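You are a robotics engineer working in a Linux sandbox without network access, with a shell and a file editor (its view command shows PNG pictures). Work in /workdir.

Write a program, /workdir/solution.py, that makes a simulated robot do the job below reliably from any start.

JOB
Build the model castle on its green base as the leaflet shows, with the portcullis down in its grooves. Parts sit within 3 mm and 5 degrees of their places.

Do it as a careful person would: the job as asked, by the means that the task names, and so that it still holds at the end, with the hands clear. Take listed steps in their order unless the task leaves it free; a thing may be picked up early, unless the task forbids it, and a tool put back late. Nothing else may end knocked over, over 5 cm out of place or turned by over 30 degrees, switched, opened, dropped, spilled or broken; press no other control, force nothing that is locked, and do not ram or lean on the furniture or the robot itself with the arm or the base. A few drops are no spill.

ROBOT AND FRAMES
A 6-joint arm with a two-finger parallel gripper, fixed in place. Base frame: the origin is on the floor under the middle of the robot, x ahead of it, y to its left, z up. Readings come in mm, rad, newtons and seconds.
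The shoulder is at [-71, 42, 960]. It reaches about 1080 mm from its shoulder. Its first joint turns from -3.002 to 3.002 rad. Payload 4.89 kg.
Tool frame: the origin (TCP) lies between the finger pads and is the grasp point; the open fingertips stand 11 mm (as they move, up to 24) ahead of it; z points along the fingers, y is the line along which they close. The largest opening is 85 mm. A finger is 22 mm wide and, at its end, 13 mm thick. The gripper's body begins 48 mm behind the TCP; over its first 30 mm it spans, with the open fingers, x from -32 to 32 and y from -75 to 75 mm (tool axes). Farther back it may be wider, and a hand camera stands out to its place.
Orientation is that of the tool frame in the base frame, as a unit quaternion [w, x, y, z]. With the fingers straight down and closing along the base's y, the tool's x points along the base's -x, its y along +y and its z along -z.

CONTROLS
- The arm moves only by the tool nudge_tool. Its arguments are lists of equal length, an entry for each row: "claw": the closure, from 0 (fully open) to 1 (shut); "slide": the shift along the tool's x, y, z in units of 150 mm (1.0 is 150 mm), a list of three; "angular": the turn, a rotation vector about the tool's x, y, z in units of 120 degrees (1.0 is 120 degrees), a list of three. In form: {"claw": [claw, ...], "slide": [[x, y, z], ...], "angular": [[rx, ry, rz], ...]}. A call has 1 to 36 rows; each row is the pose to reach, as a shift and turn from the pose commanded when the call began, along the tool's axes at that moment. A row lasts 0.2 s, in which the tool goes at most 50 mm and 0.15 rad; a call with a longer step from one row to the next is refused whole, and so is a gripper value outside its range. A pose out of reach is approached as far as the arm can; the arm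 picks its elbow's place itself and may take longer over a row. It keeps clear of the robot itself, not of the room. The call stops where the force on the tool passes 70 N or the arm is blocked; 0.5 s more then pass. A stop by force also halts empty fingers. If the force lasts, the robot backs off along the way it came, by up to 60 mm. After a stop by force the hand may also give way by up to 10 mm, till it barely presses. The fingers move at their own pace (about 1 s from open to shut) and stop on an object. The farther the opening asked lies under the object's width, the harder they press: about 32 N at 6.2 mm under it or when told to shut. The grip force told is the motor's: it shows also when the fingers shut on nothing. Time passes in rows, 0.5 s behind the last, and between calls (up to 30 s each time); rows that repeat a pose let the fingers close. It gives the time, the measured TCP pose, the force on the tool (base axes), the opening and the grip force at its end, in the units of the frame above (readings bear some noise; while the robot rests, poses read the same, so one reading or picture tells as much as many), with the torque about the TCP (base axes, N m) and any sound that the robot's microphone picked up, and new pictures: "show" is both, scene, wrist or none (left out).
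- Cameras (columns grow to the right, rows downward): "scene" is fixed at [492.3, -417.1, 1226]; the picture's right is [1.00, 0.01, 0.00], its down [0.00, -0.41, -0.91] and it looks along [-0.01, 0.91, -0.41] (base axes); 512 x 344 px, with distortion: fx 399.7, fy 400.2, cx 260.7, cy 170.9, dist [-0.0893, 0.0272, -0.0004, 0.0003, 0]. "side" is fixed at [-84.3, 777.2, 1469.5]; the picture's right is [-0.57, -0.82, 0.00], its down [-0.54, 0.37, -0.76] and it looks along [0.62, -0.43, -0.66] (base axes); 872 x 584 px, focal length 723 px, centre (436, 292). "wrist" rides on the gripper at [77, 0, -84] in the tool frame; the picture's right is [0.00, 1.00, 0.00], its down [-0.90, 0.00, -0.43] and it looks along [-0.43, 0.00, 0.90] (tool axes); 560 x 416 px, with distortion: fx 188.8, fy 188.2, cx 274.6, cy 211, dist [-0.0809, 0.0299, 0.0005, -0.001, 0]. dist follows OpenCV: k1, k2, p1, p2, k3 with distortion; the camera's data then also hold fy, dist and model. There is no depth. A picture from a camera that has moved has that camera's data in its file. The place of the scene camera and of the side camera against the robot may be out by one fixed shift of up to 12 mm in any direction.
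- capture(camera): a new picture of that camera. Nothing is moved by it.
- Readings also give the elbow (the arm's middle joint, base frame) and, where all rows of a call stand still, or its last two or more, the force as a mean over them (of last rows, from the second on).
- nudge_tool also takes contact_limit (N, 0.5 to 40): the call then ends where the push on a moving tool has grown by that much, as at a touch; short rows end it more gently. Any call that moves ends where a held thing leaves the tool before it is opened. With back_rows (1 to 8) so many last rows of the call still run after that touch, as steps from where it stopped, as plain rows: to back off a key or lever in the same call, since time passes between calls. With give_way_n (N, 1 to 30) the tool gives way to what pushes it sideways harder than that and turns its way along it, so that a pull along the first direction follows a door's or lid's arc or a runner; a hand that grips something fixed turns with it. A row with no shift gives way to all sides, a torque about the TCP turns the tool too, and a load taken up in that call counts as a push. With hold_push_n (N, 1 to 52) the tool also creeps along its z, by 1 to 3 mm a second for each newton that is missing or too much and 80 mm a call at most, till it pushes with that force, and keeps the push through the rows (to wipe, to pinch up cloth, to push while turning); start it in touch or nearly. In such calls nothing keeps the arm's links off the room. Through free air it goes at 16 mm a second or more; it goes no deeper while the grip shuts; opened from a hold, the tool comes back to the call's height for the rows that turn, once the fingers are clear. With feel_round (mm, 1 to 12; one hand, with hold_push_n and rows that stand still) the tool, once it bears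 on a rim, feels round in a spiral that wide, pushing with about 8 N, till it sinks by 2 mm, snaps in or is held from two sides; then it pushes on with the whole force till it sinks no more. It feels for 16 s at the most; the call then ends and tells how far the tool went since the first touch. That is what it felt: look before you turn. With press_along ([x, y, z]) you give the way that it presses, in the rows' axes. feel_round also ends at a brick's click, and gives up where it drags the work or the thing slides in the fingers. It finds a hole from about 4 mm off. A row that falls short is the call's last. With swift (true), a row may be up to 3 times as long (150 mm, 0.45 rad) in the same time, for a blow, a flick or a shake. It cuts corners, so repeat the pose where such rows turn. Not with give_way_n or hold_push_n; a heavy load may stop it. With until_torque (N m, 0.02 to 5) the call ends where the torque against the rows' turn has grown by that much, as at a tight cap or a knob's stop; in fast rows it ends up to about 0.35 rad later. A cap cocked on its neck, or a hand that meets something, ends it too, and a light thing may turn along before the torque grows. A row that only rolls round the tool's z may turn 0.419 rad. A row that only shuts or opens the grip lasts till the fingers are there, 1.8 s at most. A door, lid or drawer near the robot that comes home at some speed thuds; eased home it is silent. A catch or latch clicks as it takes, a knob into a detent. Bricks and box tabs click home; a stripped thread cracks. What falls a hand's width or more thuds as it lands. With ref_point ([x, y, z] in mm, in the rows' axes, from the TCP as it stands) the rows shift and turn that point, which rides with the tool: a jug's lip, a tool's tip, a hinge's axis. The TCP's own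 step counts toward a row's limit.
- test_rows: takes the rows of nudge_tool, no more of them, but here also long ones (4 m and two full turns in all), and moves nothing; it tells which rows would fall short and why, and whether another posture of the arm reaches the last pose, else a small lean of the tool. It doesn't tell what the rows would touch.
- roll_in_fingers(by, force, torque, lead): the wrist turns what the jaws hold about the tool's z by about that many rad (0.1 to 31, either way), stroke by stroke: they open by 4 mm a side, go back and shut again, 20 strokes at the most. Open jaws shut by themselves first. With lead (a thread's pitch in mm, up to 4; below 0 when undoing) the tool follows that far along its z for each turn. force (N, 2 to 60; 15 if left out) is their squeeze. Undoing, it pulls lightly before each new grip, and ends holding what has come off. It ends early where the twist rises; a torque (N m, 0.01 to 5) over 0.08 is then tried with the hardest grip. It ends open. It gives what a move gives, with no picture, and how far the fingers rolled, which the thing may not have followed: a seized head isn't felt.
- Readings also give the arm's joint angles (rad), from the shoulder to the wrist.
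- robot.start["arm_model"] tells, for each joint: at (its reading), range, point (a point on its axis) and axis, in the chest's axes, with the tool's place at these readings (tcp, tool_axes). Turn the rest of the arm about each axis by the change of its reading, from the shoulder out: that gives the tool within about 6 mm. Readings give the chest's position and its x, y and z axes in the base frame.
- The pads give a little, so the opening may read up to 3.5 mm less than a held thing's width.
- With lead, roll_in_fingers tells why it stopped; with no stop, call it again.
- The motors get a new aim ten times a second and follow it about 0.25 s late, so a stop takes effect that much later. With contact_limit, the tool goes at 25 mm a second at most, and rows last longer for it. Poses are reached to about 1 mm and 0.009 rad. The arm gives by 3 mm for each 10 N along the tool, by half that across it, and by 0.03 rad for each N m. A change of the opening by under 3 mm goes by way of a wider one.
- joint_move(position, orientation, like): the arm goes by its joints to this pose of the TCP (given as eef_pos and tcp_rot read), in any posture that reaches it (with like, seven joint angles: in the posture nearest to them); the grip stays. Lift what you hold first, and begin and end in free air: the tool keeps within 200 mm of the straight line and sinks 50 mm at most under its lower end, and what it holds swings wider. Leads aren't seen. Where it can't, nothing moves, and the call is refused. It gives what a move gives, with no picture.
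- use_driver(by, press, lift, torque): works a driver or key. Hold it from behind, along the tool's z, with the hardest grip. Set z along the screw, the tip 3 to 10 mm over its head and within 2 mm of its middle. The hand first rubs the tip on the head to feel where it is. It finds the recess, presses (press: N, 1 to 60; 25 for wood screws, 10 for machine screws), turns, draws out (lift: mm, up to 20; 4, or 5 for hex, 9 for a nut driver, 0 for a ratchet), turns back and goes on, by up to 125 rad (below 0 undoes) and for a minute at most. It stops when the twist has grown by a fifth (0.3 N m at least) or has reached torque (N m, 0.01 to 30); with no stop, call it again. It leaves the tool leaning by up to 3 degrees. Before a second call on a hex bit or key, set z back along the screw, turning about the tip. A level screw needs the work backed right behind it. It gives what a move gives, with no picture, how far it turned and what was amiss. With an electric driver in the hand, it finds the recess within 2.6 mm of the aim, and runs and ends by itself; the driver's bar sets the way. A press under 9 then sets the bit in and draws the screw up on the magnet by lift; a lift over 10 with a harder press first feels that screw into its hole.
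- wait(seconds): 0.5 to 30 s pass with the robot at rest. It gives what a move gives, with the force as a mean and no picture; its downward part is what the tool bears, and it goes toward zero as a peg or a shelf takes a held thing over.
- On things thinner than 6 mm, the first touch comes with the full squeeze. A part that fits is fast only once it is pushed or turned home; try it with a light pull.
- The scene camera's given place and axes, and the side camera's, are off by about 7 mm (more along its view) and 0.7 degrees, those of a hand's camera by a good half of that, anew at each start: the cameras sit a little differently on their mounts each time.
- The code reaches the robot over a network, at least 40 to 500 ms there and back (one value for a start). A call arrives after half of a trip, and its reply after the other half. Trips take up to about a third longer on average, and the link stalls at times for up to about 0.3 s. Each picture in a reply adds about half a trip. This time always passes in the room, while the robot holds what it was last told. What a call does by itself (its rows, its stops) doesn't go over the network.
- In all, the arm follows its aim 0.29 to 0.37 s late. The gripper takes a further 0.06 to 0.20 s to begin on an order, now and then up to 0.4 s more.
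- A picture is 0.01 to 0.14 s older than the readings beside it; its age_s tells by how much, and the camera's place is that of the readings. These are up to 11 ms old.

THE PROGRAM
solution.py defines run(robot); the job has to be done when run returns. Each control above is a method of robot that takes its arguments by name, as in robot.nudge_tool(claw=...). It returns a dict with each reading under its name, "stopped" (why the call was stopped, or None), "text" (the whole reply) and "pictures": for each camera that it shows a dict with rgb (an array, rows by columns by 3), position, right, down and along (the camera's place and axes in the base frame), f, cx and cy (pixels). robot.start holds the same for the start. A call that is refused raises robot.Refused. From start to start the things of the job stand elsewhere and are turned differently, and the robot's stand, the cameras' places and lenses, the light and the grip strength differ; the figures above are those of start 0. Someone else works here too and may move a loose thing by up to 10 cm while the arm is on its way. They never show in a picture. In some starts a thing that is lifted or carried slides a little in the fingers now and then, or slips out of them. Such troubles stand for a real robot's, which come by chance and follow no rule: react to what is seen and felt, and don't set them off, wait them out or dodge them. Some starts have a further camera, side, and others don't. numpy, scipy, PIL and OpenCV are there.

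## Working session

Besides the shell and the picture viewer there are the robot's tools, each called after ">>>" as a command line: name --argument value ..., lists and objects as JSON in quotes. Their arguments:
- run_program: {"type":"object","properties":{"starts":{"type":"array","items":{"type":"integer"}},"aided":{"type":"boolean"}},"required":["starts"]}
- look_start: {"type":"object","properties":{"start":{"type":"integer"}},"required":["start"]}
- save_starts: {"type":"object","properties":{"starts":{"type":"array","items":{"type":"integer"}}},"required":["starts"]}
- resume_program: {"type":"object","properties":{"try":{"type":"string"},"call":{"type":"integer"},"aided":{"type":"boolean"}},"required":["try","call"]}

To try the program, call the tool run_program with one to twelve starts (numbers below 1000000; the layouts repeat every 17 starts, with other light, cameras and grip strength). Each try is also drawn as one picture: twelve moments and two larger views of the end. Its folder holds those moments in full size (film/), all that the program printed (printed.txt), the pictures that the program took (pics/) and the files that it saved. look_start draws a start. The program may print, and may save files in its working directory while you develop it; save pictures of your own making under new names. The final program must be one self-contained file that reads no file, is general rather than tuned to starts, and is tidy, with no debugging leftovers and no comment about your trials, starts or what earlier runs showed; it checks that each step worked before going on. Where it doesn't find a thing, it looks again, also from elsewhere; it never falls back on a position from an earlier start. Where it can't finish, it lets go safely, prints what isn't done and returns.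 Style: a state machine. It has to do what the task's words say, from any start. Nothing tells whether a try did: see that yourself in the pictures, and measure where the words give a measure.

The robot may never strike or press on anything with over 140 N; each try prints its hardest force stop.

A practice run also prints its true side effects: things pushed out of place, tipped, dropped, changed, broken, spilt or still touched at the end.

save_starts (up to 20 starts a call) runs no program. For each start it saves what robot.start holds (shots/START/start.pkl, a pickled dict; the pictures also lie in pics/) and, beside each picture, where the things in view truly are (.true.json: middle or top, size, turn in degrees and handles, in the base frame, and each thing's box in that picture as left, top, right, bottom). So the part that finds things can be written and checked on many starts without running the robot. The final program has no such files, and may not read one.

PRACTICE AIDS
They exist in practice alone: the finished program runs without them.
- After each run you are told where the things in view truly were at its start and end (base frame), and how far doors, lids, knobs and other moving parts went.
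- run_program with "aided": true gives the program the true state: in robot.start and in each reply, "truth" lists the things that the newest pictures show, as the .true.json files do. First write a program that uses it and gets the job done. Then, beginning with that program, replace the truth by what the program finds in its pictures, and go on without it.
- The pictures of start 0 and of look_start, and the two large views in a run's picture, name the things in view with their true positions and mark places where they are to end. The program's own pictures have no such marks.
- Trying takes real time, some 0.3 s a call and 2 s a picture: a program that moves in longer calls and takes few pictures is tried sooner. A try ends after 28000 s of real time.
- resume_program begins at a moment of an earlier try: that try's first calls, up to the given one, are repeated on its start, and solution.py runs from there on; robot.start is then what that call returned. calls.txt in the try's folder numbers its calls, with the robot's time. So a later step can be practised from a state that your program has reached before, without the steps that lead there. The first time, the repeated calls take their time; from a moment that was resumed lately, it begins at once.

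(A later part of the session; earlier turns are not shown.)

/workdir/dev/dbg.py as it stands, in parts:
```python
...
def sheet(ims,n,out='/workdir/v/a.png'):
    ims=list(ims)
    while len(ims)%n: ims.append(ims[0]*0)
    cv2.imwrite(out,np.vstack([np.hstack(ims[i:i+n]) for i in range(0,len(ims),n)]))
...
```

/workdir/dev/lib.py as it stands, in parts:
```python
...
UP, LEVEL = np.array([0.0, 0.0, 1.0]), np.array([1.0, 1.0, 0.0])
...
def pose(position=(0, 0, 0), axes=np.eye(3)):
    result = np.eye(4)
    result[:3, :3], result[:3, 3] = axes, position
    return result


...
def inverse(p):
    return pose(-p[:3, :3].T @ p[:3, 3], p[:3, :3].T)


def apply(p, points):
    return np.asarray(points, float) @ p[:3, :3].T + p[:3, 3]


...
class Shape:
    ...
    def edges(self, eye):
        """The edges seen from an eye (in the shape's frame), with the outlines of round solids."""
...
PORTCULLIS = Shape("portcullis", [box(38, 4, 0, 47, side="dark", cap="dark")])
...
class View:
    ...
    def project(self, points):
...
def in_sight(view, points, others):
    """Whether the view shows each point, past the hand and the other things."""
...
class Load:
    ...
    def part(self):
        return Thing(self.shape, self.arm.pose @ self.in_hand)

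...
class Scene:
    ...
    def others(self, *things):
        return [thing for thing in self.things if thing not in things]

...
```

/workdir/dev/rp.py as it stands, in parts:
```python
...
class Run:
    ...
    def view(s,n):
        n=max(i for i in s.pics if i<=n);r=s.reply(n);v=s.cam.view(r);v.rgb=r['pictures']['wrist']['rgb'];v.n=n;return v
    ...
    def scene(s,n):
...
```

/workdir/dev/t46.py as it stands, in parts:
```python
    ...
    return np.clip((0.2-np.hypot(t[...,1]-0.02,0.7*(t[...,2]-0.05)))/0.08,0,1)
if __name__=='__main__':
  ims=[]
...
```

>>> run_program --starts '[34,36,37,38,39,40,43,44,45,48,49,50]' --aided true

```text
start 34: the program ran to its end; ended at 1162 s after 603 calls; force stops 0; side effects: none; picture: runs/016_start34/film.png
truly, at the start (base frame, mm): castle base middle [484.0, 357.0, 752.0], turned -45.0 degrees; tall tower drum middle [426.0, 617.0, 768.0], turned 33.0 degrees; tall tower drum middle [485.0, 646.0, 768.0], turned 38.0 degrees; tall tower drum middle [748.0, 376.0, 768.0], turned -28.0 degrees; tall tower drum middle [865.0, 380.0, 768.0], turned -141.0 degrees; short tower drum middle [393.0, 702.0, 757.0], turned 90.0 degrees; red cone roof middle [427.0, 527.0, 761.0], turned 54.0 degrees; round battlement middle [258.0, 478.0, 749.0], turned 45.0 degrees; short castle wall middle [361.0, 564.0, 761.0], turned -163.0 degrees; gate pier middle [510.0, 573.0, 767.0], turned 31.0 degrees; short tower drum middle [740.0, 274.0, 757.0], turned -39.0 degrees; red cone roof middle [681.0, 330.0, 761.0], turned -146.0 degrees; round battlement middle [565.0, 198.0, 749.0], turned -162.0 degrees; short castle wall middle [693.0, 190.0, 761.0], turned 54.0 degrees; gate pier middle [662.0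, 240.0, 767.0], turned -34.0 degrees; long castle wall middle [600.0, 588.0, 761.0], turned 138.0 degrees
truly, at the end (base frame, mm): castle base middle [484.0, 357.0, 752.0], turned -45.0 degrees; tall tower drum middle [587.0, 340.0, 786.0], turned 4.0 degrees; tall tower drum middle [467.0, 460.0, 786.0], turned 38.0 degrees; tall tower drum middle [381.0, 375.0, 786.0], turned -11.0 degrees; tall tower drum middle [502.0, 254.0, 786.0], turned 175.0 degrees; short tower drum middle [467.0, 460.0, 825.0], turned 61.0 degrees; red cone roof middle [467.0, 460.0, 857.0], turned 101.0 degrees; round battlement middle [502.0, 254.0, 817.0], turned -89.0 degrees; short castle wall middle [424.0, 417.0, 779.0], turned -135.0 degrees; gate pier middle [413.0, 343.0, 785.0], turned 136.0 degrees; short tower drum middle [587.0, 339.0, 825.0], turned -40.0 degrees; red cone roof middle [587.0, 339.0, 857.0], turned -89.0 degrees; round battlement middle [382.0, 375.0, 817.0], turned -180.0 degrees; short castle wall middle [544.0, 297.0, 779.0], turned 45.0 degrees; gate pier middle [470.0, 286.0, 785.0], turned -45.0 degrees; long castle wall middle [527.0, 400.0, 779.0], turned 135.0 degrees
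The castle is built.

start 36: the program ran to its end; ended at 1150 s after 517 calls; force stops 0; side effects: none; picture: runs/016_start36/film.png
truly, at the start (base frame, mm): castle base middle [514.0, 302.0, 752.0], turned -44.0 degrees; tall tower drum middle [452.0, 638.0, 768.0], turned 44.0 degrees; tall tower drum middle [591.0, 582.0, 768.0], turned -123.0 degrees; tall tower drum middle [799.0, 382.0, 768.0], turned -91.0 degrees; tall tower drum middle [847.0, 288.0, 768.0], turned 31.0 degrees; short tower drum middle [357.0, 380.0, 757.0], turned -142.0 degrees; red cone roof middle [505.0, 593.0, 761.0], turned 141.0 degrees; round battlement middle [278.0, 453.0, 749.0], turned -167.0 degrees; short castle wall middle [339.0, 522.0, 761.0], turned -129.0 degrees; gate pier middle [543.0, 694.0, 767.0], turned -170.0 degrees; short tower drum middle [639.0, 421.0, 757.0], turned 70.0 degrees; red cone roof middle [792.0, 225.0, 761.0], turned -121.0 degrees; round battlement middle [629.0, 168.0, 749.0], turned 84.0 degrees; short castle wall middle [654.0, 93.0, 761.0], turned 56.0 degrees; gate pier middle [961.0, 400.0, 767.0], turned 50.0 degrees; long castle wall middle [731.0, 476.0, 761.0], turned 129.0 degrees
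truly, at the end (base frame, mm): castle base middle [514.0, 302.0, 752.0], turned -44.0 degrees; tall tower drum middle [494.0, 405.0, 786.0], turned 14.0 degrees; tall tower drum middle [410.0, 318.0, 786.0], turned -123.0 degrees; tall tower drum middle [533.0, 200.0, 786.0], turned -74.0 degrees; tall tower drum middle [617.0, 286.0, 786.0], turned 33.0 degrees; short tower drum middle [357.0, 380.0, 757.0], turned -142.0 degrees; red cone roof middle [505.0, 593.0, 761.0], turned 141.0 degrees; round battlement middle [278.0, 453.0, 749.0], turned -167.0 degrees; short castle wall middle [575.0, 243.0, 779.0], turned -134.0 degrees; gate pier middle [443.0, 287.0, 785.0], turned 136.0 degrees; short tower drum middle [639.0, 421.0, 757.0], turned 70.0 degrees; red cone roof middle [792.0, 225.0, 761.0], turned -121.0 degrees; round battlement middle [629.0, 168.0, 749.0], turned 84.0 degrees; short castle wall middle [452.0, 361.0, 779.0], turned 46.0 degrees; gate pier middle [501.0, 231.0, 785.0], turned -44.0 degrees; long castle wall middle [555.0, 346.0, 779.0], turned -44.0 degrees
Stopped, since I could not set the part down for a new grip. Not built in: portcullis, lintel, battlement, battlement, short drum, short drum, cone roof, cone roof, keep roof, turret

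start 37: the program ran to its end; ended at 1200 s after 552 calls; force stops 0; side effects: none; picture: runs/016_start37/film.png
truly, at the start (base frame, mm): castle base middle [440.0, 452.0, 752.0], turned -48.0 degrees; tall tower drum middle [359.0, 828.0, 768.0], turned -52.0 degrees; tall tower drum middle [434.0, 693.0, 768.0], turned 119.0 degrees; tall tower drum middle [668.0, 514.0, 768.0], turned -63.0 degrees; tall tower drum middle [742.0, 485.0, 768.0], turned -47.0 degrees; short tower drum middle [371.0, 629.0, 757.0], turned 160.0 degrees; red cone roof middle [448.0, 804.0, 761.0], turned 131.0 degrees; round battlement middle [198.0, 595.0, 749.0], turned -16.0 degrees; short castle wall middle [263.0, 685.0, 761.0], turned -141.0 degrees; gate pier middle [282.0, 532.0, 767.0], turned 111.0 degrees; short tower drum middle [774.0, 430.0, 757.0], turned -51.0 degrees; red cone roof middle [574.0, 548.0, 761.0], turned 50.0 degrees; round battlement middle [636.0, 365.0, 749.0], turned -114.0 degrees; short castle wall middle [600.0, 260.0, 761.0], turned -94.0 degrees; gate pier middle [559.0, 334.0, 767.0], turned 135.0 degrees; long castle wall middle [511.0, 640.0, 761.0], turned -166.0 degrees
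truly, at the end (base frame, mm): castle base middle [440.0, 452.0, 752.0], turned -48.0 degrees; tall tower drum middle [542.0, 428.0, 786.0], turned -78.0 degrees; tall tower drum middle [429.0, 556.0, 786.0], turned 105.0 degrees; tall tower drum middle [339.0, 476.0, 786.0], turned 13.0 degrees; tall tower drum middle [452.0, 349.0, 786.0], turned -1.0 degrees; short tower drum middle [429.0, 556.0, 825.0], turned 144.0 degrees; red cone roof middle [430.0, 556.0, 857.0], turned 116.0 degrees; round battlement middle [452.0, 348.0, 817.0], turned 177.0 degrees; short castle wall middle [497.0, 388.0, 779.0], turned -138.0 degrees; gate pier middle [369.0, 442.0, 785.0], turned 131.0 degrees; short tower drum middle [542.0, 428.0, 825.0], turned -51.0 degrees; red cone roof middle [543.0, 428.0, 857.0], turned 38.0 degrees; round battlement middle [339.0, 476.0, 817.0], turned -3.0 degrees; short castle wall middle [384.0, 516.0, 779.0], turned -138.0 degrees; gate pier middle [422.0, 382.0, 785.0], turned -48.0 degrees; long castle wall middle [486.0, 492.0, 779.0], turned 132.0 degrees
The castle is built.

start 38: the program ran to its end; ended at 1290 s after 586 calls; force stops 0; side effects: none; picture: runs/016_start38/film.png
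truly, at the start (base frame, mm): castle base middle [536.0, 361.0, 752.0], turned -46.0 degrees; tall tower drum middle [416.0, 696.0, 768.0], turned -53.0 degrees; tall tower drum middle [571.0, 517.0, 768.0], turned -133.0 degrees; tall tower drum middle [776.0, 447.0, 768.0], turned 118.0 degrees; tall tower drum middle [838.0, 348.0, 768.0], turned 144.0 degrees; short tower drum middle [306.0, 569.0, 757.0], turned -44.0 degrees; red cone roof middle [471.0, 577.0, 761.0], turned 169.0 degrees; round battlement middle [340.0, 474.0, 749.0], turned -127.0 degrees; short castle wall middle [505.0, 656.0, 761.0], turned 129.0 degrees; gate pier middle [401.0, 763.0, 767.0], turned 74.0 degrees; short tower drum middle [785.0, 317.0, 757.0], turned -45.0 degrees; red cone roof middle [730.0, 392.0, 761.0], turned -35.0 degrees; round battlement middle [615.0, 169.0, 749.0], turned 128.0 degrees; short castle wall middle [741.0, 204.0, 761.0], turned -139.0 degrees; gate pier middle [712.0, 299.0, 767.0], turned -9.0 degrees; long castle wall middle [615.0, 629.0, 761.0], turned 139.0 degrees
truly, at the end (base frame, mm): castle base middle [536.0, 361.0, 752.0], turned -46.0 degrees; tall tower drum middle [552.0, 258.0, 786.0], turned -173.0 degrees; tall tower drum middle [639.0, 341.0, 786.0], turned -148.0 degrees; tall tower drum middle [434.0, 380.0, 786.0], turned 130.0 degrees; tall tower drum middle [520.0, 464.0, 786.0], turned 175.0 degrees; short tower drum middle [639.0, 341.0, 825.0], turned -150.0 degrees; red cone roof middle [521.0, 463.0, 857.0], turned 152.0 degrees; round battlement middle [433.0, 380.0, 817.0], turned 134.0 degrees; short castle wall middle [595.0, 300.0, 779.0], turned 44.0 degrees; gate pier middle [465.0, 348.0, 785.0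], turned 134.0 degrees; short tower drum middle [520.0, 463.0, 825.0], turned -30.0 degrees; red cone roof middle [638.0, 341.0, 857.0], turned -19.0 degrees; round battlement middle [552.0, 258.0, 817.0], turned 89.0 degrees; short castle wall middle [477.0, 422.0, 779.0], turned -136.0 degrees; gate pier middle [521.0, 290.0, 785.0], turned -46.0 degrees; long castle wall middle [580.0, 403.0, 779.0], turned -46.0 degrees
The castle is built.

start 39: the program ran to its end; ended at 1159 s after 543 calls; force stops 0; side effects: none; picture: runs/016_start39/film.png
truly, at the start (base frame, mm): castle base middle [414.0, 428.0, 752.0], turned -45.0 degrees; tall tower drum middle [332.0, 623.0, 768.0], turned -169.0 degrees; tall tower drum middle [451.0, 596.0, 768.0], turned -146.0 degrees; tall tower drum middle [677.0, 461.0, 768.0], turned 155.0 degrees; tall tower drum middle [727.0, 376.0, 768.0], turned -40.0 degrees; short tower drum middle [336.0, 832.0, 757.0], turned -31.0 degrees; red cone roof middle [163.0, 568.0, 761.0], turned -39.0 degrees; round battlement middle [224.0, 501.0, 749.0], turned 81.0 degrees; short castle wall middle [234.0, 613.0, 761.0], turned -15.0 degrees; gate pier middle [329.0, 719.0, 767.0], turned -165.0 degrees; short tower drum middle [794.0, 443.0, 757.0], turned -101.0 degrees; red cone roof middle [460.0, 244.0, 761.0], turned 61.0 degrees; round battlement middle [528.0, 198.0, 749.0], turned -15.0 degrees; short castle wall middle [650.0, 365.0, 761.0], turned 111.0 degrees; gate pier middle [574.0, 286.0, 767.0], turned 21.0 degrees; long castle wall middle [537.0, 657.0, 761.0], turned 123.0 degrees
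truly, at the end (base frame, mm): castle base middle [414.0, 428.0, 752.0], turned -45.0 degrees; tall tower drum middle [311.0, 445.0, 786.0], turned 175.0 degrees; tall tower drum middle [396.0, 531.0, 786.0], turned -147.0 degrees; tall tower drum middle [516.0, 410.0, 786.0], turned 155.0 degrees; tall tower drum middle [431.0, 326.0, 786.0], turned 5.0 degrees; short tower drum middle [516.0, 410.0, 825.0], turned -15.0 degrees; red cone roof middle [516.0, 410.0, 857.0], turned 19.0 degrees; round battlement middle [311.0, 446.0, 817.0], turned -180.0 degrees; short castle wall middle [353.0, 488.0, 779.0], turned 45.0 degrees; gate pier middle [399.0, 357.0, 785.0], turned -45.0 degrees; short tower drum middle [396.0, 530.0, 825.0], turned -115.0 degrees; red cone roof middle [396.0, 530.0, 857.0], turned 120.0 degrees; round battlement middle [432.0, 326.0, 817.0], turned 89.0 degrees; short castle wall middle [473.0, 368.0, 779.0], turned -135.0 degrees; gate pier middle [342.0, 414.0, 785.0], turned 135.0 degrees; long castle wall middle [456.0, 471.0, 779.0], turned -45.0 degrees
The castle is built.

start 40: the program ran to its end; ended at 1091 s after 424 calls; force stops 0; side effects: none; picture: runs/016_start40/film.png
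truly, at the start (base frame, mm): castle base middle [430.0, 388.0, 752.0], turned -39.0 degrees; tall tower drum middle [444.0, 696.0, 768.0], turned -91.0 degrees; tall tower drum middle [345.0, 691.0, 768.0], turned -137.0 degrees; tall tower drum middle [829.0, 394.0, 768.0], turned -49.0 degrees; tall tower drum middle [752.0, 431.0, 768.0], turned 142.0 degrees; short tower drum middle [408.0, 781.0, 757.0], turned -145.0 degrees; red cone roof middle [394.0, 632.0, 761.0], turned -43.0 degrees; round battlement middle [259.0, 470.0, 749.0], turned 174.0 degrees; short castle wall middle [278.0, 585.0, 761.0], turned -136.0 degrees; gate pier middle [632.0, 552.0, 767.0], turned 125.0 degrees; short tower drum middle [627.0, 296.0, 757.0], turned 130.0 degrees; red cone roof middle [704.0, 333.0, 761.0], turned -176.0 degrees; round battlement middle [568.0, 159.0, 749.0], turned 169.0 degrees; short castle wall middle [605.0, 246.0, 761.0], turned 142.0 degrees; gate pier middle [525.0, 233.0, 767.0], turned 34.0 degrees; long castle wall middle [525.0, 615.0, 761.0], turned -37.0 degrees
truly, at the end (base frame, mm): castle base middle [430.0, 388.0, 752.0], turned -39.0 degrees; tall tower drum middle [326.0, 396.0, 786.0], turned -135.0 degrees; tall tower drum middle [534.0, 380.0, 786.0], turned -151.0 degrees; tall tower drum middle [402.0, 488.0, 786.0], turned -29.0 degrees; tall tower drum middle [458.0, 287.0, 786.0], turned -170.0 degrees; short tower drum middle [408.0, 781.0, 757.0], turned -145.0 degrees; red cone roof middle [394.0, 632.0, 761.0], turned -43.0 degrees; round battlement middle [259.0, 470.0, 749.0], turned 174.0 degrees; short castle wall middle [364.0, 442.0, 779.0], turned -129.0 degrees; gate pier middle [423.0, 316.0, 785.0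], turned -39.0 degrees; short tower drum middle [627.0, 296.0, 757.0], turned 130.0 degrees; red cone roof middle [704.0, 333.0, 761.0], turned -176.0 degrees; round battlement middle [568.0, 159.0, 749.0], turned 169.0 degrees; short castle wall middle [496.0, 334.0, 779.0], turned -129.0 degrees; gate pier middle [361.0, 367.0, 785.0], turned 141.0 degrees; long castle wall middle [468.0, 435.0, 779.0], turned -39.0 degrees
Stopped, since I could not go to the part. Not built in: portcullis, lintel, battlement, battlement, short drum, short drum, cone roof, cone roof, keep roof, turret

start 43: the program ran to its end; ended at 1473 s after 556 calls; force stops 0; side effects: none; picture: runs/016_start43/film.png
truly, at the start (base frame, mm): castle base middle [432.0, 396.0, 752.0], turned -42.0 degrees; tall tower drum middle [325.0, 749.0, 768.0], turned 136.0 degrees; tall tower drum middle [493.0, 687.0, 768.0], turned -12.0 degrees; tall tower drum middle [728.0, 416.0, 768.0], turned -45.0 degrees; tall tower drum middle [784.0, 358.0, 768.0], turned 106.0 degrees; short tower drum middle [361.0, 676.0, 757.0], turned 146.0 degrees; red cone roof middle [465.0, 601.0, 761.0], turned 120.0 degrees; round battlement middle [235.0, 467.0, 749.0], turned 13.0 degrees; short castle wall middle [302.0, 609.0, 761.0], turned 51.0 degrees; gate pier middle [346.0, 563.0, 767.0], turned -37.0 degrees; short tower drum middle [608.0, 270.0, 757.0], turned 95.0 degrees; red cone roof middle [689.0, 341.0, 761.0], turned 20.0 degrees; round battlement middle [575.0, 149.0, 749.0], turned 39.0 degrees; short castle wall middle [524.0, 226.0, 761.0], turned -29.0 degrees; gate pier middle [465.0, 203.0, 767.0], turned -54.0 degrees; long castle wall middle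 [617.0, 573.0, 761.0], turned -41.0 degrees
truly, at the end (base frame, mm): castle base middle [432.0, 396.0, 752.0], turned -42.0 degrees; tall tower drum middle [455.0, 294.0, 786.0], turned 107.0 degrees; tall tower drum middle [410.0, 498.0, 786.0], turned -11.0 degrees; tall tower drum middle [536.0, 383.0, 786.0], turned -54.0 degrees; tall tower drum middle [328.0, 409.0, 786.0], turned 136.0 degrees; short tower drum middle [536.0, 383.0, 825.0], turned 149.0 degrees; red cone roof middle [536.0, 383.0, 857.0], turned 122.0 degrees; round battlement middle [328.0, 409.0, 817.0], turned -43.0 degrees; short castle wall middle [495.0, 338.0, 779.0], turned 48.0 degrees; gate pier middle [421.0, 324.0, 785.0], turned -42.0 degrees; short tower drum middle [410.0, 497.0, 825.0], turned 128.0 degrees; red cone roof middle [410.0, 497.0, 857.0], turned 49.0 degrees; round battlement middle [454.0, 294.0, 817.0], turned 3.0 degrees; short castle wall middle [369.0, 453.0, 779.0], turned 48.0 degrees; gate pier middle [362.0, 379.0, 785.0], turned 138.0 degrees; long castle wall middle [473.0, 440.0, 779.0], turned -42.0 degrees
The castle is built.

start 44: the program ran to its end; ended at 1363 s after 586 calls; force stops 0; side effects: none; picture: runs/016_start44/film.png
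truly, at the start (base frame, mm): castle base middle [555.0, 357.0, 752.0], turned -45.0 degrees; tall tower drum middle [643.0, 503.0, 768.0], turned 106.0 degrees; tall tower drum middle [547.0, 593.0, 768.0], turned -67.0 degrees; tall tower drum middle [837.0, 352.0, 768.0], turned -125.0 degrees; tall tower drum middle [799.0, 442.0, 768.0], turned 67.0 degrees; short tower drum middle [477.0, 656.0, 757.0], turned -169.0 degrees; red cone roof middle [411.0, 599.0, 761.0], turned -154.0 degrees; round battlement middle [339.0, 466.0, 749.0], turned 121.0 degrees; short castle wall middle [447.0, 735.0, 761.0], turned 176.0 degrees; gate pier middle [389.0, 420.0, 767.0], turned -48.0 degrees; short tower drum middle [856.0, 263.0, 757.0], turned 16.0 degrees; red cone roof middle [724.0, 303.0, 761.0], turned -132.0 degrees; round battlement middle [632.0, 132.0, 749.0], turned 11.0 degrees; short castle wall middle [697.0, 188.0, 761.0], turned -171.0 degrees; gate pier middle [781.0, 230.0, 767.0], turned -57.0 degrees; long castle wall middle [708.0, 530.0, 761.0], turned 122.0 degrees
truly, at the end (base frame, mm): castle base middle [555.0, 357.0, 752.0], turned -45.0 degrees; tall tower drum middle [657.0, 339.0, 786.0], turned 92.0 degrees; tall tower drum middle [572.0, 254.0, 786.0], turned -98.0 degrees; tall tower drum middle [537.0, 460.0, 786.0], turned -93.0 degrees; tall tower drum middle [452.0, 375.0, 786.0], turned 66.0 degrees; short tower drum middle [537.0, 460.0, 825.0], turned 174.0 degrees; red cone roof middle [537.0, 459.0, 857.0], turned 120.0 degrees; round battlement middle [453.0, 375.0, 817.0], turned 0.0 degrees; short castle wall middle [495.0, 417.0, 779.0], turned -135.0 degrees; gate pier middle [541.0, 286.0, 785.0], turned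 -45.0 degrees; short tower drum middle [657.0, 339.0, 825.0], turned 17.0 degrees; red cone roof middle [657.0, 339.0, 857.0], turned -44.0 degrees; round battlement middle [573.0, 255.0, 817.0], turned 0.0 degrees; short castle wall middle [615.0, 297.0, 779.0], turned -135.0 degrees; gate pier middle [484.0, 343.0, 785.0], turned 135.0 degrees; long castle wall middle [597.0, 399.0, 779.0], turned 135.0 degrees
The castle is built.

start 45: the program ran to its end; ended at 1509 s after 583 calls; force stops 0; side effects: none; picture: runs/016_start45/film.png
truly, at the start (base frame, mm): castle base middle [484.0, 286.0, 752.0], turned -45.0 degrees; tall tower drum middle [373.0, 633.0, 768.0], turned -155.0 degrees; tall tower drum middle [500.0, 599.0, 768.0], turned 4.0 degrees; tall tower drum middle [888.0, 290.0, 768.0], turned -58.0 degrees; tall tower drum middle [796.0, 257.0, 768.0], turned -64.0 degrees; short tower drum middle [315.0, 354.0, 757.0], turned -125.0 degrees; red cone roof middle [553.0, 546.0, 761.0], turned -89.0 degrees; round battlement middle [250.0, 402.0, 749.0], turned 52.0 degrees; short castle wall middle [308.0, 506.0, 761.0], turned 60.0 degrees; gate pier middle [618.0, 432.0, 767.0], turned 32.0 degrees; short tower drum middle [766.0, 174.0, 757.0], turned -25.0 degrees; red cone roof middle [704.0, 242.0, 761.0], turned -24.0 degrees; round battlement middle [604.0, 45.0, 749.0], turned -36.0 degrees; short castle wall middle [673.0, 137.0, 761.0], turned 0.0 degrees; gate pier middle [574.0, 385.0, 767.0], turned 101.0 degrees; long castle wall middle [731.0, 405.0, 761.0], turned 130.0 degrees
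truly, at the end (base frame, mm): castle base middle [484.0, 286.0, 752.0], turned -45.0 degrees; tall tower drum middle [382.0, 304.0, 786.0], turned 176.0 degrees; tall tower drum middle [587.0, 269.0, 786.0], turned -27.0 degrees; tall tower drum middle [467.0, 389.0, 786.0], turned -56.0 degrees; tall tower drum middle [502.0, 184.0, 786.0], turned -56.0 degrees; short tower drum middle [587.0, 269.0, 825.0], turned -107.0 degrees; red cone roof middle [466.0, 389.0, 857.0], turned -90.0 degrees; round battlement middle [502.0, 184.0, 817.0], turned -45.0 degrees; short castle wall middle [544.0, 226.0, 779.0], turned 45.0 degrees; gate pier middle [413.0, 272.0, 785.0], turned 135.0 degrees; short tower drum middle [466.0, 389.0, 825.0], turned 4.0 degrees; red cone roof middle [587.0, 268.0, 857.0], turned -29.0 degrees; round battlement middle [381.0, 304.0, 817.0], turned -90.0 degrees; short castle wall middle [424.0, 347.0, 779.0], turned 45.0 degrees; gate pier middle [470.0, 216.0, 785.0], turned -45.0 degrees; long castle wall middle [527.0, 329.0, 779.0], turned 135.0 degrees
The castle is built.

start 48: the program ran to its end; ended at 1609 s after 589 calls; force stops 0; side effects: none; picture: runs/016_start48/film.png
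truly, at the start (base frame, mm): castle base middle [489.0, 437.0, 752.0], turned -43.0 degrees; tall tower drum middle [496.0, 736.0, 768.0], turned -161.0 degrees; tall tower drum middle [308.0, 488.0, 768.0], turned -3.0 degrees; tall tower drum middle [922.0, 492.0, 768.0], turned -82.0 degrees; tall tower drum middle [817.0, 408.0, 768.0], turned -156.0 degrees; short tower drum middle [487.0, 645.0, 757.0], turned 100.0 degrees; red cone roof middle [363.0, 821.0, 761.0], turned -24.0 degrees; round battlement middle [244.0, 537.0, 749.0], turned 167.0 degrees; short castle wall middle [313.0, 613.0, 761.0], turned 24.0 degrees; gate pier middle [393.0, 725.0, 767.0], turned -139.0 degrees; short tower drum middle [652.0, 350.0, 757.0], turned 24.0 degrees; red cone roof middle [714.0, 401.0, 761.0], turned -105.0 degrees; round battlement middle [554.0, 269.0, 749.0], turned -95.0 degrees; short castle wall middle [655.0, 203.0, 761.0], turned 76.0 degrees; gate pier middle [660.0, 485.0, 767.0], turned -31.0 degrees; long castle wall middle [608.0, 640.0, 761.0], turned -48.0 degrees
truly, at the end (base frame, mm): castle base middle [489.0, 437.0, 752.0], turned -43.0 degrees; tall tower drum middle [387.0, 452.0, 786.0], turned -167.0 degrees; tall tower drum middle [592.0, 422.0, 786.0], turned -18.0 degrees; tall tower drum middle [510.0, 335.0, 786.0], turned -142.0 degrees; tall tower drum middle [469.0, 539.0, 786.0], turned -128.0 degrees; short tower drum middle [469.0, 539.0, 825.0], turned 102.0 degrees; red cone roof middle [592.0, 422.0, 857.0], turned -13.0 degrees; round battlement middle [510.0, 335.0, 817.0], turned 1.0 degrees; short castle wall middle [428.0, 495.0, 779.0], turned 47.0 degrees; gate pier middle [419.0, 421.0, 785.0], turned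 137.0 degrees; short tower drum middle [592.0, 422.0, 825.0], turned 39.0 degrees; red cone roof middle [469.0, 539.0, 857.0], turned -74.0 degrees; round battlement middle [387.0, 452.0, 817.0], turned -134.0 degrees; short castle wall middle [551.0, 379.0, 779.0], turned 47.0 degrees; gate pier middle [477.0, 366.0, 785.0], turned -43.0 degrees; long castle wall middle [531.0, 481.0, 779.0], turned -43.0 degrees
The castle is built.

start 49: the program ran to its end; ended at 1582 s after 679 calls; force stops 0; side effects: none; picture: runs/016_start49/film.png
truly, at the start (base frame, mm): castle base middle [414.0, 428.0, 752.0], turned -45.0 degrees; tall tower drum middle [367.0, 775.0, 768.0], turned 125.0 degrees; tall tower drum middle [326.0, 602.0, 768.0], turned -48.0 degrees; tall tower drum middle [523.0, 313.0, 768.0], turned -148.0 degrees; tall tower drum middle [685.0, 365.0, 768.0], turned 163.0 degrees; short tower drum middle [294.0, 849.0, 757.0], turned -40.0 degrees; red cone roof middle [399.0, 644.0, 761.0], turned 149.0 degrees; round battlement middle [194.0, 569.0, 749.0], turned -138.0 degrees; short castle wall middle [249.0, 635.0, 761.0], turned 29.0 degrees; gate pier middle [223.0, 512.0, 767.0], turned 28.0 degrees; short tower drum middle [620.0, 417.0, 757.0], turned -88.0 degrees; red cone roof middle [588.0, 354.0, 761.0], turned -138.0 degrees; round battlement middle [533.0, 183.0, 749.0], turned 21.0 degrees; short castle wall middle [617.0, 257.0, 761.0], turned 26.0 degrees; gate pier middle [829.0, 469.0, 767.0], turned 105.0 degrees; long castle wall middle [670.0, 475.0, 761.0], turned -56.0 degrees
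truly, at the end (base frame, mm): castle base middle [414.0, 428.0, 752.0], turned -45.0 degrees; tall tower drum middle [396.0, 530.0, 786.0], turned 111.0 degrees; tall tower drum middle [516.0, 410.0, 786.0], turned -79.0 degrees; tall tower drum middle [311.0, 445.0, 786.0], turned -117.0 degrees; tall tower drum middle [431.0, 325.0, 786.0], turned -179.0 degrees; short tower drum middle [516.0, 410.0, 825.0], turned -69.0 degrees; red cone roof middle [395.0, 531.0, 857.0], turned 150.0 degrees; round battlement middle [431.0, 325.0, 817.0], turned 134.0 degrees; short castle wall middle [473.0, 368.0, 779.0], turned 45.0 degrees; gate pier middle [343.0, 414.0, 785.0], turned 135.0 degrees; short tower drum middle [395.0, 530.0, 825.0], turned -70.0 degrees; red cone roof middle [516.0, 409.0, 857.0], turned -121.0 degrees; round battlement middle [311.0, 445.0, 817.0], turned -135.0 degrees; short castle wall middle [354.0, 488.0, 779.0], turned 45.0 degrees; gate pier middle [399.0, 357.0, 785.0], turned -45.0 degrees; long castle wall middle [456.0, 471.0, 779.0], turned -45.0 degrees
The castle is built.

start 50: the program ran to its end; ended at 1201 s after 547 calls; force stops 0; side effects: none; picture: runs/016_start50/film.png
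truly, at the start (base frame, mm): castle base middle [473.0, 493.0, 752.0], turned -47.0 degrees; tall tower drum middle [250.0, 616.0, 768.0], turned 53.0 degrees; tall tower drum middle [403.0, 796.0, 768.0], turned 114.0 degrees; tall tower drum middle [738.0, 563.0, 768.0], turned 14.0 degrees; tall tower drum middle [849.0, 492.0, 768.0], turned -63.0 degrees; short tower drum middle [536.0, 792.0, 757.0], turned -150.0 degrees; red cone roof middle [407.0, 664.0, 761.0], turned 147.0 degrees; round battlement middle [468.0, 731.0, 749.0], turned -115.0 degrees; short castle wall middle [370.0, 708.0, 761.0], turned -146.0 degrees; gate pier middle [314.0, 576.0, 767.0], turned 148.0 degrees; short tower drum middle [781.0, 394.0, 757.0], turned 9.0 degrees; red cone roof middle [702.0, 426.0, 761.0], turned 83.0 degrees; round battlement middle [593.0, 249.0, 749.0], turned -13.0 degrees; short castle wall middle [676.0, 313.0, 761.0], turned 33.0 degrees; gate pier middle [549.0, 330.0, 767.0], turned 68.0 degrees; long castle wall middle [594.0, 695.0, 761.0], turned 117.0 degrees
truly, at the end (base frame, mm): castle base middle [473.0, 493.0, 752.0], turned -47.0 degrees; tall tower drum middle [371.0, 514.0, 786.0], turned -24.0 degrees; tall tower drum middle [459.0, 596.0, 786.0], turned 99.0 degrees; tall tower drum middle [575.0, 472.0, 786.0], turned -17.0 degrees; tall tower drum middle [487.0, 391.0, 786.0], turned -20.0 degrees; short tower drum middle [575.0, 472.0, 825.0], turned -179.0 degrees; red cone roof middle [575.0, 472.0, 857.0], turned 59.0 degrees; round battlement middle [371.0, 514.0, 817.0], turned -47.0 degrees; short castle wall middle [531.0, 431.0, 779.0], turned -137.0 degrees; gate pier middle [457.0, 423.0, 785.0], turned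 -47.0 degrees; short tower drum middle [459.0, 596.0, 825.0], turned 39.0 degrees; red cone roof middle [459.0, 596.0, 857.0], turned 98.0 degrees; round battlement middle [487.0, 391.0, 817.0], turned -92.0 degrees; short castle wall middle [415.0, 556.0, 779.0], turned 43.0 degrees; gate pier middle [402.0, 482.0, 785.0], turned 133.0 degrees; long castle wall middle [517.0, 534.0, 779.0], turned 132.0 degrees
The castle is built.
```

```bash
cd /workdir/dev; python3 sm.py 016 16
```

```text
== 016_start34 cpu 151 calls 603 | The castle is built.
   [459] RELEASE short drum: placed short drum 0.89 [ 0.1 0.7 -0.4] 2.1
== 016_start36 cpu 163 calls 517 | Stopped, since I could not set the part down for a new grip. Not built in: portcullis, lin
   [150] GRASP long wall: no grasp stopped in row 1: the force on the tool changed by as much as was asked; the commanded pose now lies on the row's line, as far along as the tool got [-0. -1.6 -2.2]
   [154] SEARCH long wall
   [154] SEARCH long wall: confirm long wall 180 474 [(0, 585), (0, 585), (180, 474), (180, 474), (90, 2), (90, -142)]
   [195] RELEASE long wall: 3 tries
   [280] PLAN gate pier: errand [255. 381. 0.] cost 35.5 open 27 lean 55 NOTE detour
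   [296] SEARCH gate pier
   [324] RELEASE gate pier: placed gate pier 0.83 [ 0. -0.5 2.3] 1.0
   [349] RELEASE portcullis: NOTE off portcullis 0.83 [-0.5 -0.2 4.7] 1.2
   [353] INSPECT portcullis: NOTE off portcullis 0.71 [ 2.1 -1.9 -0.6] 6.0
   [359] SEARCH portcullis
   [368] GRASP portcullis: no grasp stopped in row 1: the force on the tool changed by as much as was asked; the commanded pose now lies on the row's line, as far along as the tool got [-0.4 -0.9 -9.3]
   [373] SEARCH portcullis
   [379] APPROACH portcullis: follow 0.62 4.5 3.6 col 0.8 bare 0.0
== 016_start37 cpu 160 calls 552 | The castle is built.
   [34] SEARCH keep
   [34] SEARCH keep: confirm tall drum 0 396 [(0, 396), (0, 396), (0, 396), (0, 396), (90, -16), (90, -45)]
   [191] RELEASE long wall: 4 tries
   [418] RELEASE short drum: placed short drum 0.85 [ 0.5 0.1 -2.1] 1.5
== 016_start38 cpu 188 calls 586 | The castle is built.
   [40] CARRY keep: SLID 0.61 [ 0.5 -0.4 6.5] [0.2 0.7 0.2] 32.7 like 0.08 0.27
   [42] SET_DOWN keep: SLID 0.56 [-0. 0. 6.7] [ 0.1 0.3 -0.2] 32.0 like 0.09 0.27
   [47] SEARCH keep
   [211] LIFT short wall: SLID 0.51 [-0.2 -0.2 20.7] [ 0.2 -1. 0.2] 33.0 like 0.09 0.22
   [217] SEARCH short wall
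   [316] RELEASE gate pier: placed gate pier 0.82 [ 0.3 -0.8 1.9] 2.2
   [345] RELEASE portcullis: NOTE off portcullis 0.81 [ 0.9 -0.8 3.5] 2.4
   [349] INSPECT portcullis: placed portcullis 0.77 [ 1. -2.2 -1.3] 2.4
== 016_start39 cpu 146 calls 543 | The castle is built.
   [408] RELEASE short drum: placed short drum 0.86 [ 0.8 -0.7 -1.4] 2.3
   [453] RELEASE cone roof: placed cone roof 0.91 [ 1. -0.9 -0.8] 2.1
   [519] LIFT turret: in hand 0.91 [-1.1 -0. -0. ] [ 0.1 -2.6 0. ] 19.7 like 0.90 0.14
== 016_start40 cpu 160 calls 424 | Stopped, since I could not go to the part. Not built in: portcullis, lintel, battlement, b
   [166] RELEASE long wall: placed long wall 0.59 [-0.4 0.2 2. ] 0.4
   [238] RELEASE gate pier: placed gate pier 0.78 [-0.1 0.2 2.2] 0.7
   [265] RELEASE gate pier: placed gate pier 0.79 [0.5 0.2 2.2] 1.7
   [292] RELEASE portcullis: NOTE off portcullis 0.79 [-0. -0.4 3.4] 1.6
   [296] INSPECT portcullis: NOTE off portcullis 0.75 [-2.2 -1.9 -1.3] 3.6
   [302] SEARCH portcullis
   [309] APPROACH portcullis: follow 0.72 4.0 0.2 col 0.55 bare 0.01
   [311] GRASP portcullis: gripped 0.0 [0. 0. 0.] 0.0
   [319] LIFT portcullis: in hand 0.00 [0. 0. 0.] [-0. 0. 0.] 29.7 like 1.00 0.00
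   [350] RELEASE portcullis: 3 tries
   [350] RELEASE portcullis: NOTE off portcullis 0.79 [ 0.2 -0.4 5.8] 1.6
   [354] INSPECT portcullis: placed long wall 0.7 [-0.3 0.6 -0.8] 2.1
   [354] INSPECT portcullis: NOTE off portcullis 0.75 [ 1.3 -1. -1.4] 5.3
   [360] SEARCH portcullis
   [367] APPROACH portcullis: follow 0.64 7.5 0.0 col 0.8 bare 0.08
   [368] SEARCH portcullis
   ... 12 more
== 016_start43 cpu 201 calls 556 | The castle is built.
   [66] RELEASE keep: 3 tries
   [66] RELEASE keep: TRUTH tall tower drum [-21. 51. -1.] tilt 0
   [71] SEARCH tall drum
   [71] SEARCH tall drum: confirm tall drum 0 271 [(0, 271), (0, 271), (0, 271), (0, 271), (90, 10), (90, 8)]
   [158] LIFT tall drum: in hand 0.80 [-0.9 -0.1 -0. ] [ 0.2 -3.3 0. ] 23.9 like 0.92 0.16
   [258] SEAT gate pier: SLID 0.74 [-5.4 -0.1 6.8] [-0.3 -3.9 1.3] 23.9 like -0.02 0.56
   [262] SET_DOWN gate pier: SLID 0.79 [-3.6 0. 5.9] [-0.1 -2.8 0.5] 23.9 like 0.11 0.51
   [268] SEARCH gate pier
   [405] LIFT battlement: in hand 0.71 [0.4 0.1 0. ] [-0. 2.9 -0.1] 23.6 like 0.88 0.18
   [499] RELEASE cone roof: placed cone roof 0.9 [ 0.6 -0.2 -1.6] 2.2
== 016_start44 cpu 175 calls 586 | The castle is built.
   [187] CARRY short wall: SLID 0.70 [-0.5 0. 4. ] [-0. -0.7 -0. ] 27.6 like 0.09 0.51
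   [189] SET_DOWN short wall: SLID 0.74 [-0.2 -0.1 3.6] [ 0.1 -0.6 -0. ] 28.1 like 0.15 0.53
   [194] SEARCH short wall
   [235] CARRY short wall: SLID 0.75 [0.1 0.1 2.1] [-0. -0.4 0.2] 27.7 like 0.33 0.65
   [237] SET_DOWN short wall: SLID 0.78 [-0.6 -0.1 2.9] [ 0.2 -0.8 0.2] 27.8 like 0.40 0.66
   [243] SEARCH short wall
   [326] RELEASE gate pier: placed gate pier 0.82 [0.7 0.1 2.2] 0.6
   [353] RELEASE portcullis: placed portcullis 0.8 [ 1.1 -0.4 2.5] 0.8
   [521] RELEASE cone roof: placed cone roof 0.91 [ 0.2 -1.9 0.1] 2.2
== 016_start45 cpu 183 calls 583 | The castle is built.
   [106] LIFT tall drum: SLID 0.61 [-0. -0.2 12.2] [ 0.3 -0.2 0.1] 41.3 like 0.10 0.12
   [110] SEARCH tall drum
   [366] CARRY battlement: SLID 0.56 [ 0.3 -0.1 -5.8] [ 0. 1.6 -0. ] 40.0 like 0.05 0.41
   [368] SET_DOWN battlement: SLID 0.68 [ 0.2 -0. -5.2] [ 0.1 2.8 -0.2] 39.9 like 0.03 0.45
   [373] SEARCH battlement
   [437] CARRY short drum: SLID 0.73 [ 0.6 -0. 4.9] [0.1 0.3 0.1] 40.6 like 0.03 0.45
   [439] SET_DOWN short drum: SLID 0.66 [-0.2 -0. 5.7] [ 0. -0.3 0.1] 40.6 like 0.04 0.42
   [444] SEARCH short drum
   [452] GRASP short drum: follow 0.55 0.1 0.2 col 0.3 bare 0.44
   [452] GRASP short drum: no grasp None [ 1. 0. -1.8]
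   [457] SEARCH short drum
   [457] SEARCH short drum: confirm short drum 0 612 [(0, 612), (0, 612), (0, 612), (0, 612), (90, 78), (90, 70)]
   [504] RELEASE cone roof: placed cone roof 0.9 [ 0.1 -0.7 -0.7] 2.3
== 016_start48 cpu 175 calls 589 | The castle is built.
   [41] CARRY keep: SLID 0.58 [0.4 0.1 4.5] [ 0. 0.2 -0.1] 20.0 like 0.02 0.24
   [43] SET_DOWN keep: SLID 0.65 [ 0.6 -0.2 4.2] [0.4 0. 0.1] 19.9 like 0.05 0.20
   [48] SEARCH keep
   [162] LIFT tall drum: in hand 0.87 [ 1.5 0.1 -1. ] [-0.2 3.3 0.3] 20.2 like 0.95 0.24
   [163] CARRY tall drum: in hand 0.89 [ 1.4 0.2 -0.9] [-0.1 3.1 0.2] 20.1 like 0.86 0.24
   [165] SEAT tall drum: in hand 0.89 [ 1.7 0.1 -1. ] [-0.1 3.3 0.2] 19.4 like 0.85 0.27
   [272] LIFT gate pier: SLID 0.71 [-1.5 -0.2 4. ] [ 0.2 -1.7 0. ] 20.0 like 0.17 0.65
   [277] SEARCH gate pier
   [472] CARRY cone roof: dropped cone roof [ 52. -135. 72.]
   [475] SEARCH cone roof
   [475] SEARCH cone roof: confirm cone roof 0 268 [(0, 268), (0, 268), (0, 268), (0, 268), (122, 145), (122, 119)]
== 016_start49 cpu 171 calls 679 | The castle is built.
   [40] LIFT keep: SLID 0.57 [ 0.2 -0.2 6.1] [0.3 0.6 0.1] 29.1 like 0.07 0.33
   [46] SEARCH keep
   [291] RELEASE short wall: 3 tries
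   [363] LIFT portcullis: dropped portcullis [ 0. 1. 20.]
   [364] SEARCH portcullis
   [434] CARRY battlement: SLID 0.71 [-0.1 0.2 -5. ] [ 0. 2.2 -0.1] 29.1 like -0.05 0.44
   [436] SET_DOWN battlement: SLID 0.71 [-0.1 0. -5.1] [ 0.3 2. -0.1] 29.7 like -0.03 0.50
   [442] SEARCH battlement
   [584] RELEASE cone roof: placed cone roof 0.91 [ 0.1 -0.6 -1.2] 2.2
   [672] INSPECT None: placed battlement 0.67 [ 0.3 -0.2 0.2] 2.1
   [672] INSPECT None: placed battlement 0.67 [-0.2 -0.5 0.6] 2.2
== 016_start50 cpu 176 calls 547 | The castle is built.
   [57] SEARCH tall drum
   [57] SEARCH tall drum: confirm cone roof 0 267 [(0, 267), (0, 267), (0, 267), (0, 267), (122, 117), (122, 97)]
   [57] SEARCH tall drum: confirm battlement 0 204 [(0, 204), (0, 204), (0, 204), (0, 204), (180, 21), (180, 19)]
   [206] RELEASE short wall: placed short wall 0.59 [ 0. -0.1 1.1] 0.6
   [257] RELEASE gate pier: placed gate pier 0.79 [-0.4 -0.1 2.2] 1.9
   [308] RELEASE portcullis: placed portcullis 0.76 [-0.9 -0.1 2.2] 1.0
   [436] RELEASE short drum: placed short drum 0.82 [-0.1 -0.9 0.2] 2.6
   [540] INSPECT None: placed battlement 0.67 [ 0.3 -0.3 -0.1] 2.4
   [540] INSPECT None: placed battlement 0.65 [-0.2 -0.2 0.5] 2.8
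```

```bash
cd /workdir/dev; cat dbg.py; sed -n '/^\[33[0-9]\].*SEAT portc/,/^\[359/p' /workdir/runs/016_start36/out.txt | head -30;  cat > t49.py <<'EOF'
from rp import *
def crop(v,S,things,c,z=4,r=60):
    im=cv2.resize(v.rgb[...,::-1].copy(),None,fx=z,fy=z,interpolation=cv2.INTER_CUBIC); raw=im.copy()
    for t in things:
        pts=apply(t.pose,t.shape.edges(apply(inverse(t.pose),v.eye))[0]); pts=pts[in_sight(v,pts,S.others(t))]
        for p in v.project(pts): cv2.circle(im,tuple(np.round((p+.5)*z-.5).astype(int)),1,(0,255,255) if t.shape is PORTCULLIS else (255,0,255),-1)
    x,y=np.round(v.project(c[None])[0]*z).astype(int); R=r*z
    f=lambda i:cv2.copyMakeBorder(i,R*2,R*2,R*2,R*2,0)[y+R:y+3*R,x+R:x+3*R]
    return [f(np.uint8(255*(raw/255)**.7)),f(im)]
if __name__=='__main__':
  ims=[]
  for name,n0,n1 in(('016_start36',349,353),('016_start40',292,296)):
    R=Run(name); S=R.scene(n1); slot=[s for s in S.slots if s.shape is PORTCULLIS][0]; slot.part.pose=S.base.pose@slot.seat
    for n in [i for i in R.pics if n0<i<=n1]:
        ims+=crop(R.view(n),S,[slot.part]+[s.part for s in slot.on],slot.part.middle+UP*15,5,50)
  sheet(ims,4)
EOF
python3 t49.py
```

```text
from lib import *
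import pickle,glob,json,time
class FakeRobot:
    def __init__(s,start): s.start=start
def mkcam(start): return Camera(Arm(FakeRobot(start)))
def overlay(view,things,others=(),half=50,z=4,at=None,gamma=.75):
    u,v=view.project(things[0].middle if at is None else at)
    M=np.array([[z,0,-(u-half)*z],[0,z,-(v-half)*z]])
    rgb=view.rgb if hasattr(view,'rgb') else tones2rgb(view.tones)
    im=cv2.warpAffine(rgb[...,::-1].copy(),M,(int(2*half*z),int(2*half*z)),flags=cv2.INTER_CUBIC)
    im=(255*(im/255.)**gamma).astype(np.uint8)
    for t in things:
        p=edge_profiles(t,view,[o for o in list(others)+list(things) if o is not t])[0]
        for q in view.project(p)@M[:,:2].T+M[:,2]: cv2.circle(im,tuple(np.round(q*4).astype(int).tolist()),4,(255,0,255),-1,cv2.LINE_AA,2)
    return im
def tones2rgb(t):
    g=t[...,0]-t[...,1]/7.5+t[...,2]/6
    return np.clip(np.exp(np.dstack([g+t[...,1]/2.5,g,g-t[...,2]/2]))-12,0,255).astype(np.uint8)
def sheet(ims,n,out='/workdir/v/a.png'):
    ims=list(ims)
    while len(ims)%n: ims.append(ims[0]*0)
    cv2.imwrite(out,np.vstack([np.hstack(ims[i:i+n]) for i in range(0,len(ims),n)]))
def load(s,run='009'):
    import os
    L=pickle.load(open(f'/workdir/runs/{run}_start{s}/log.pkl','rb'));cam=mkcam(L[0][1]);f=f'/workdir/dev/c_{run}_{s}.pkl'
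    def mk(r): v=cam.view(r);v.rgb=r['pictures']['wrist']['rgb'];return v
    if not os.path.exists(f):
        V=[mk(r) for t,r in L if t=='cal'];tr=L[0][1]['truth'][0]
        b=Thing(BASE,upright(*tr['centre'][:2],740,tr['yaw']*DEG));calibrate(cam,V,b);fit(b,V);pickle.dump((cam.mount,b.pose),open(f,'wb'))
    cam.mount,p=pickle.load(open(f,'rb'))
    cam.learn_colours([mk(r) for t,r in L if t=='cal'],Thing(BASE,p))
    return L,cam,Thing(BASE,p),[mk(r) for t,r in L if t=='sur'],[mk(r) for t,r in L if t in('cal','high')]
[339] 823s SEAT portcullis
  in hand 0.87 [ 0.1 -0.4  0. ] [ 0.2  0.1 -0.2] 32.5 like 1.00 0.00
  castle 0.8 [ 0.1 -0.2] 0.0
  over [-0.3 -0.2 49.4] None
  press [ 0.2 -1.1 37.6] [ 0.2 -0.2 -0.1] free
  press [ 0.2  0.8 25.2] [-1.4 -0.3  0.3] free
  press [-0.1 -0.  13.2] [ 0.1 -0.2  0.1] free
  press [-0.6 -0.3  0.9] [ 0.4  0.8 -0.9] free
  press [ 0.4  0.3 -1.1] [0.2 0.6 0.3] stop
[349] 838s RELEASE portcullis
  castle 0.8 [-0.1  0.1] -0.1
  
  NOTE off portcullis 0.83 [-0.5 -0.2  4.7] 1.2
[353] 844s INSPECT portcullis
  castle 0.78 [ 0.1 -0.4] -0.0
  placed keep 0.78 [-0.2  0.4  0.1] 1.6
  placed tall drum 0.87 [-1.   0.7 -0.3] 1.1
  placed tall drum 0.87 [0.9 0.6 0.2] 0.9
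  placed tall drum 0.88 [-0.8 -0.4 -0.3] 0.5
  placed tall drum 0.87 [ 0.1 -0.5  0.1] 0.4
  placed long wall 0.72 [-0.1  0.9 -0.4] 1.9
  placed short wall 0.7 [-0.8  0.3 -0.3] 1.3
  placed short wall 0.71 [0.7 0.1 0.1] 1.0
  placed gate pier 0.76 [-0.7  0.3 -0.3] 0.7
  placed gate pier 0.76 [ 0.4 -0.3  0.2] 1.5
  NOTE off portcullis 0.71 [ 2.1 -1.9 -0.6] 6.0
[359] 862s PLAN portcullis
```

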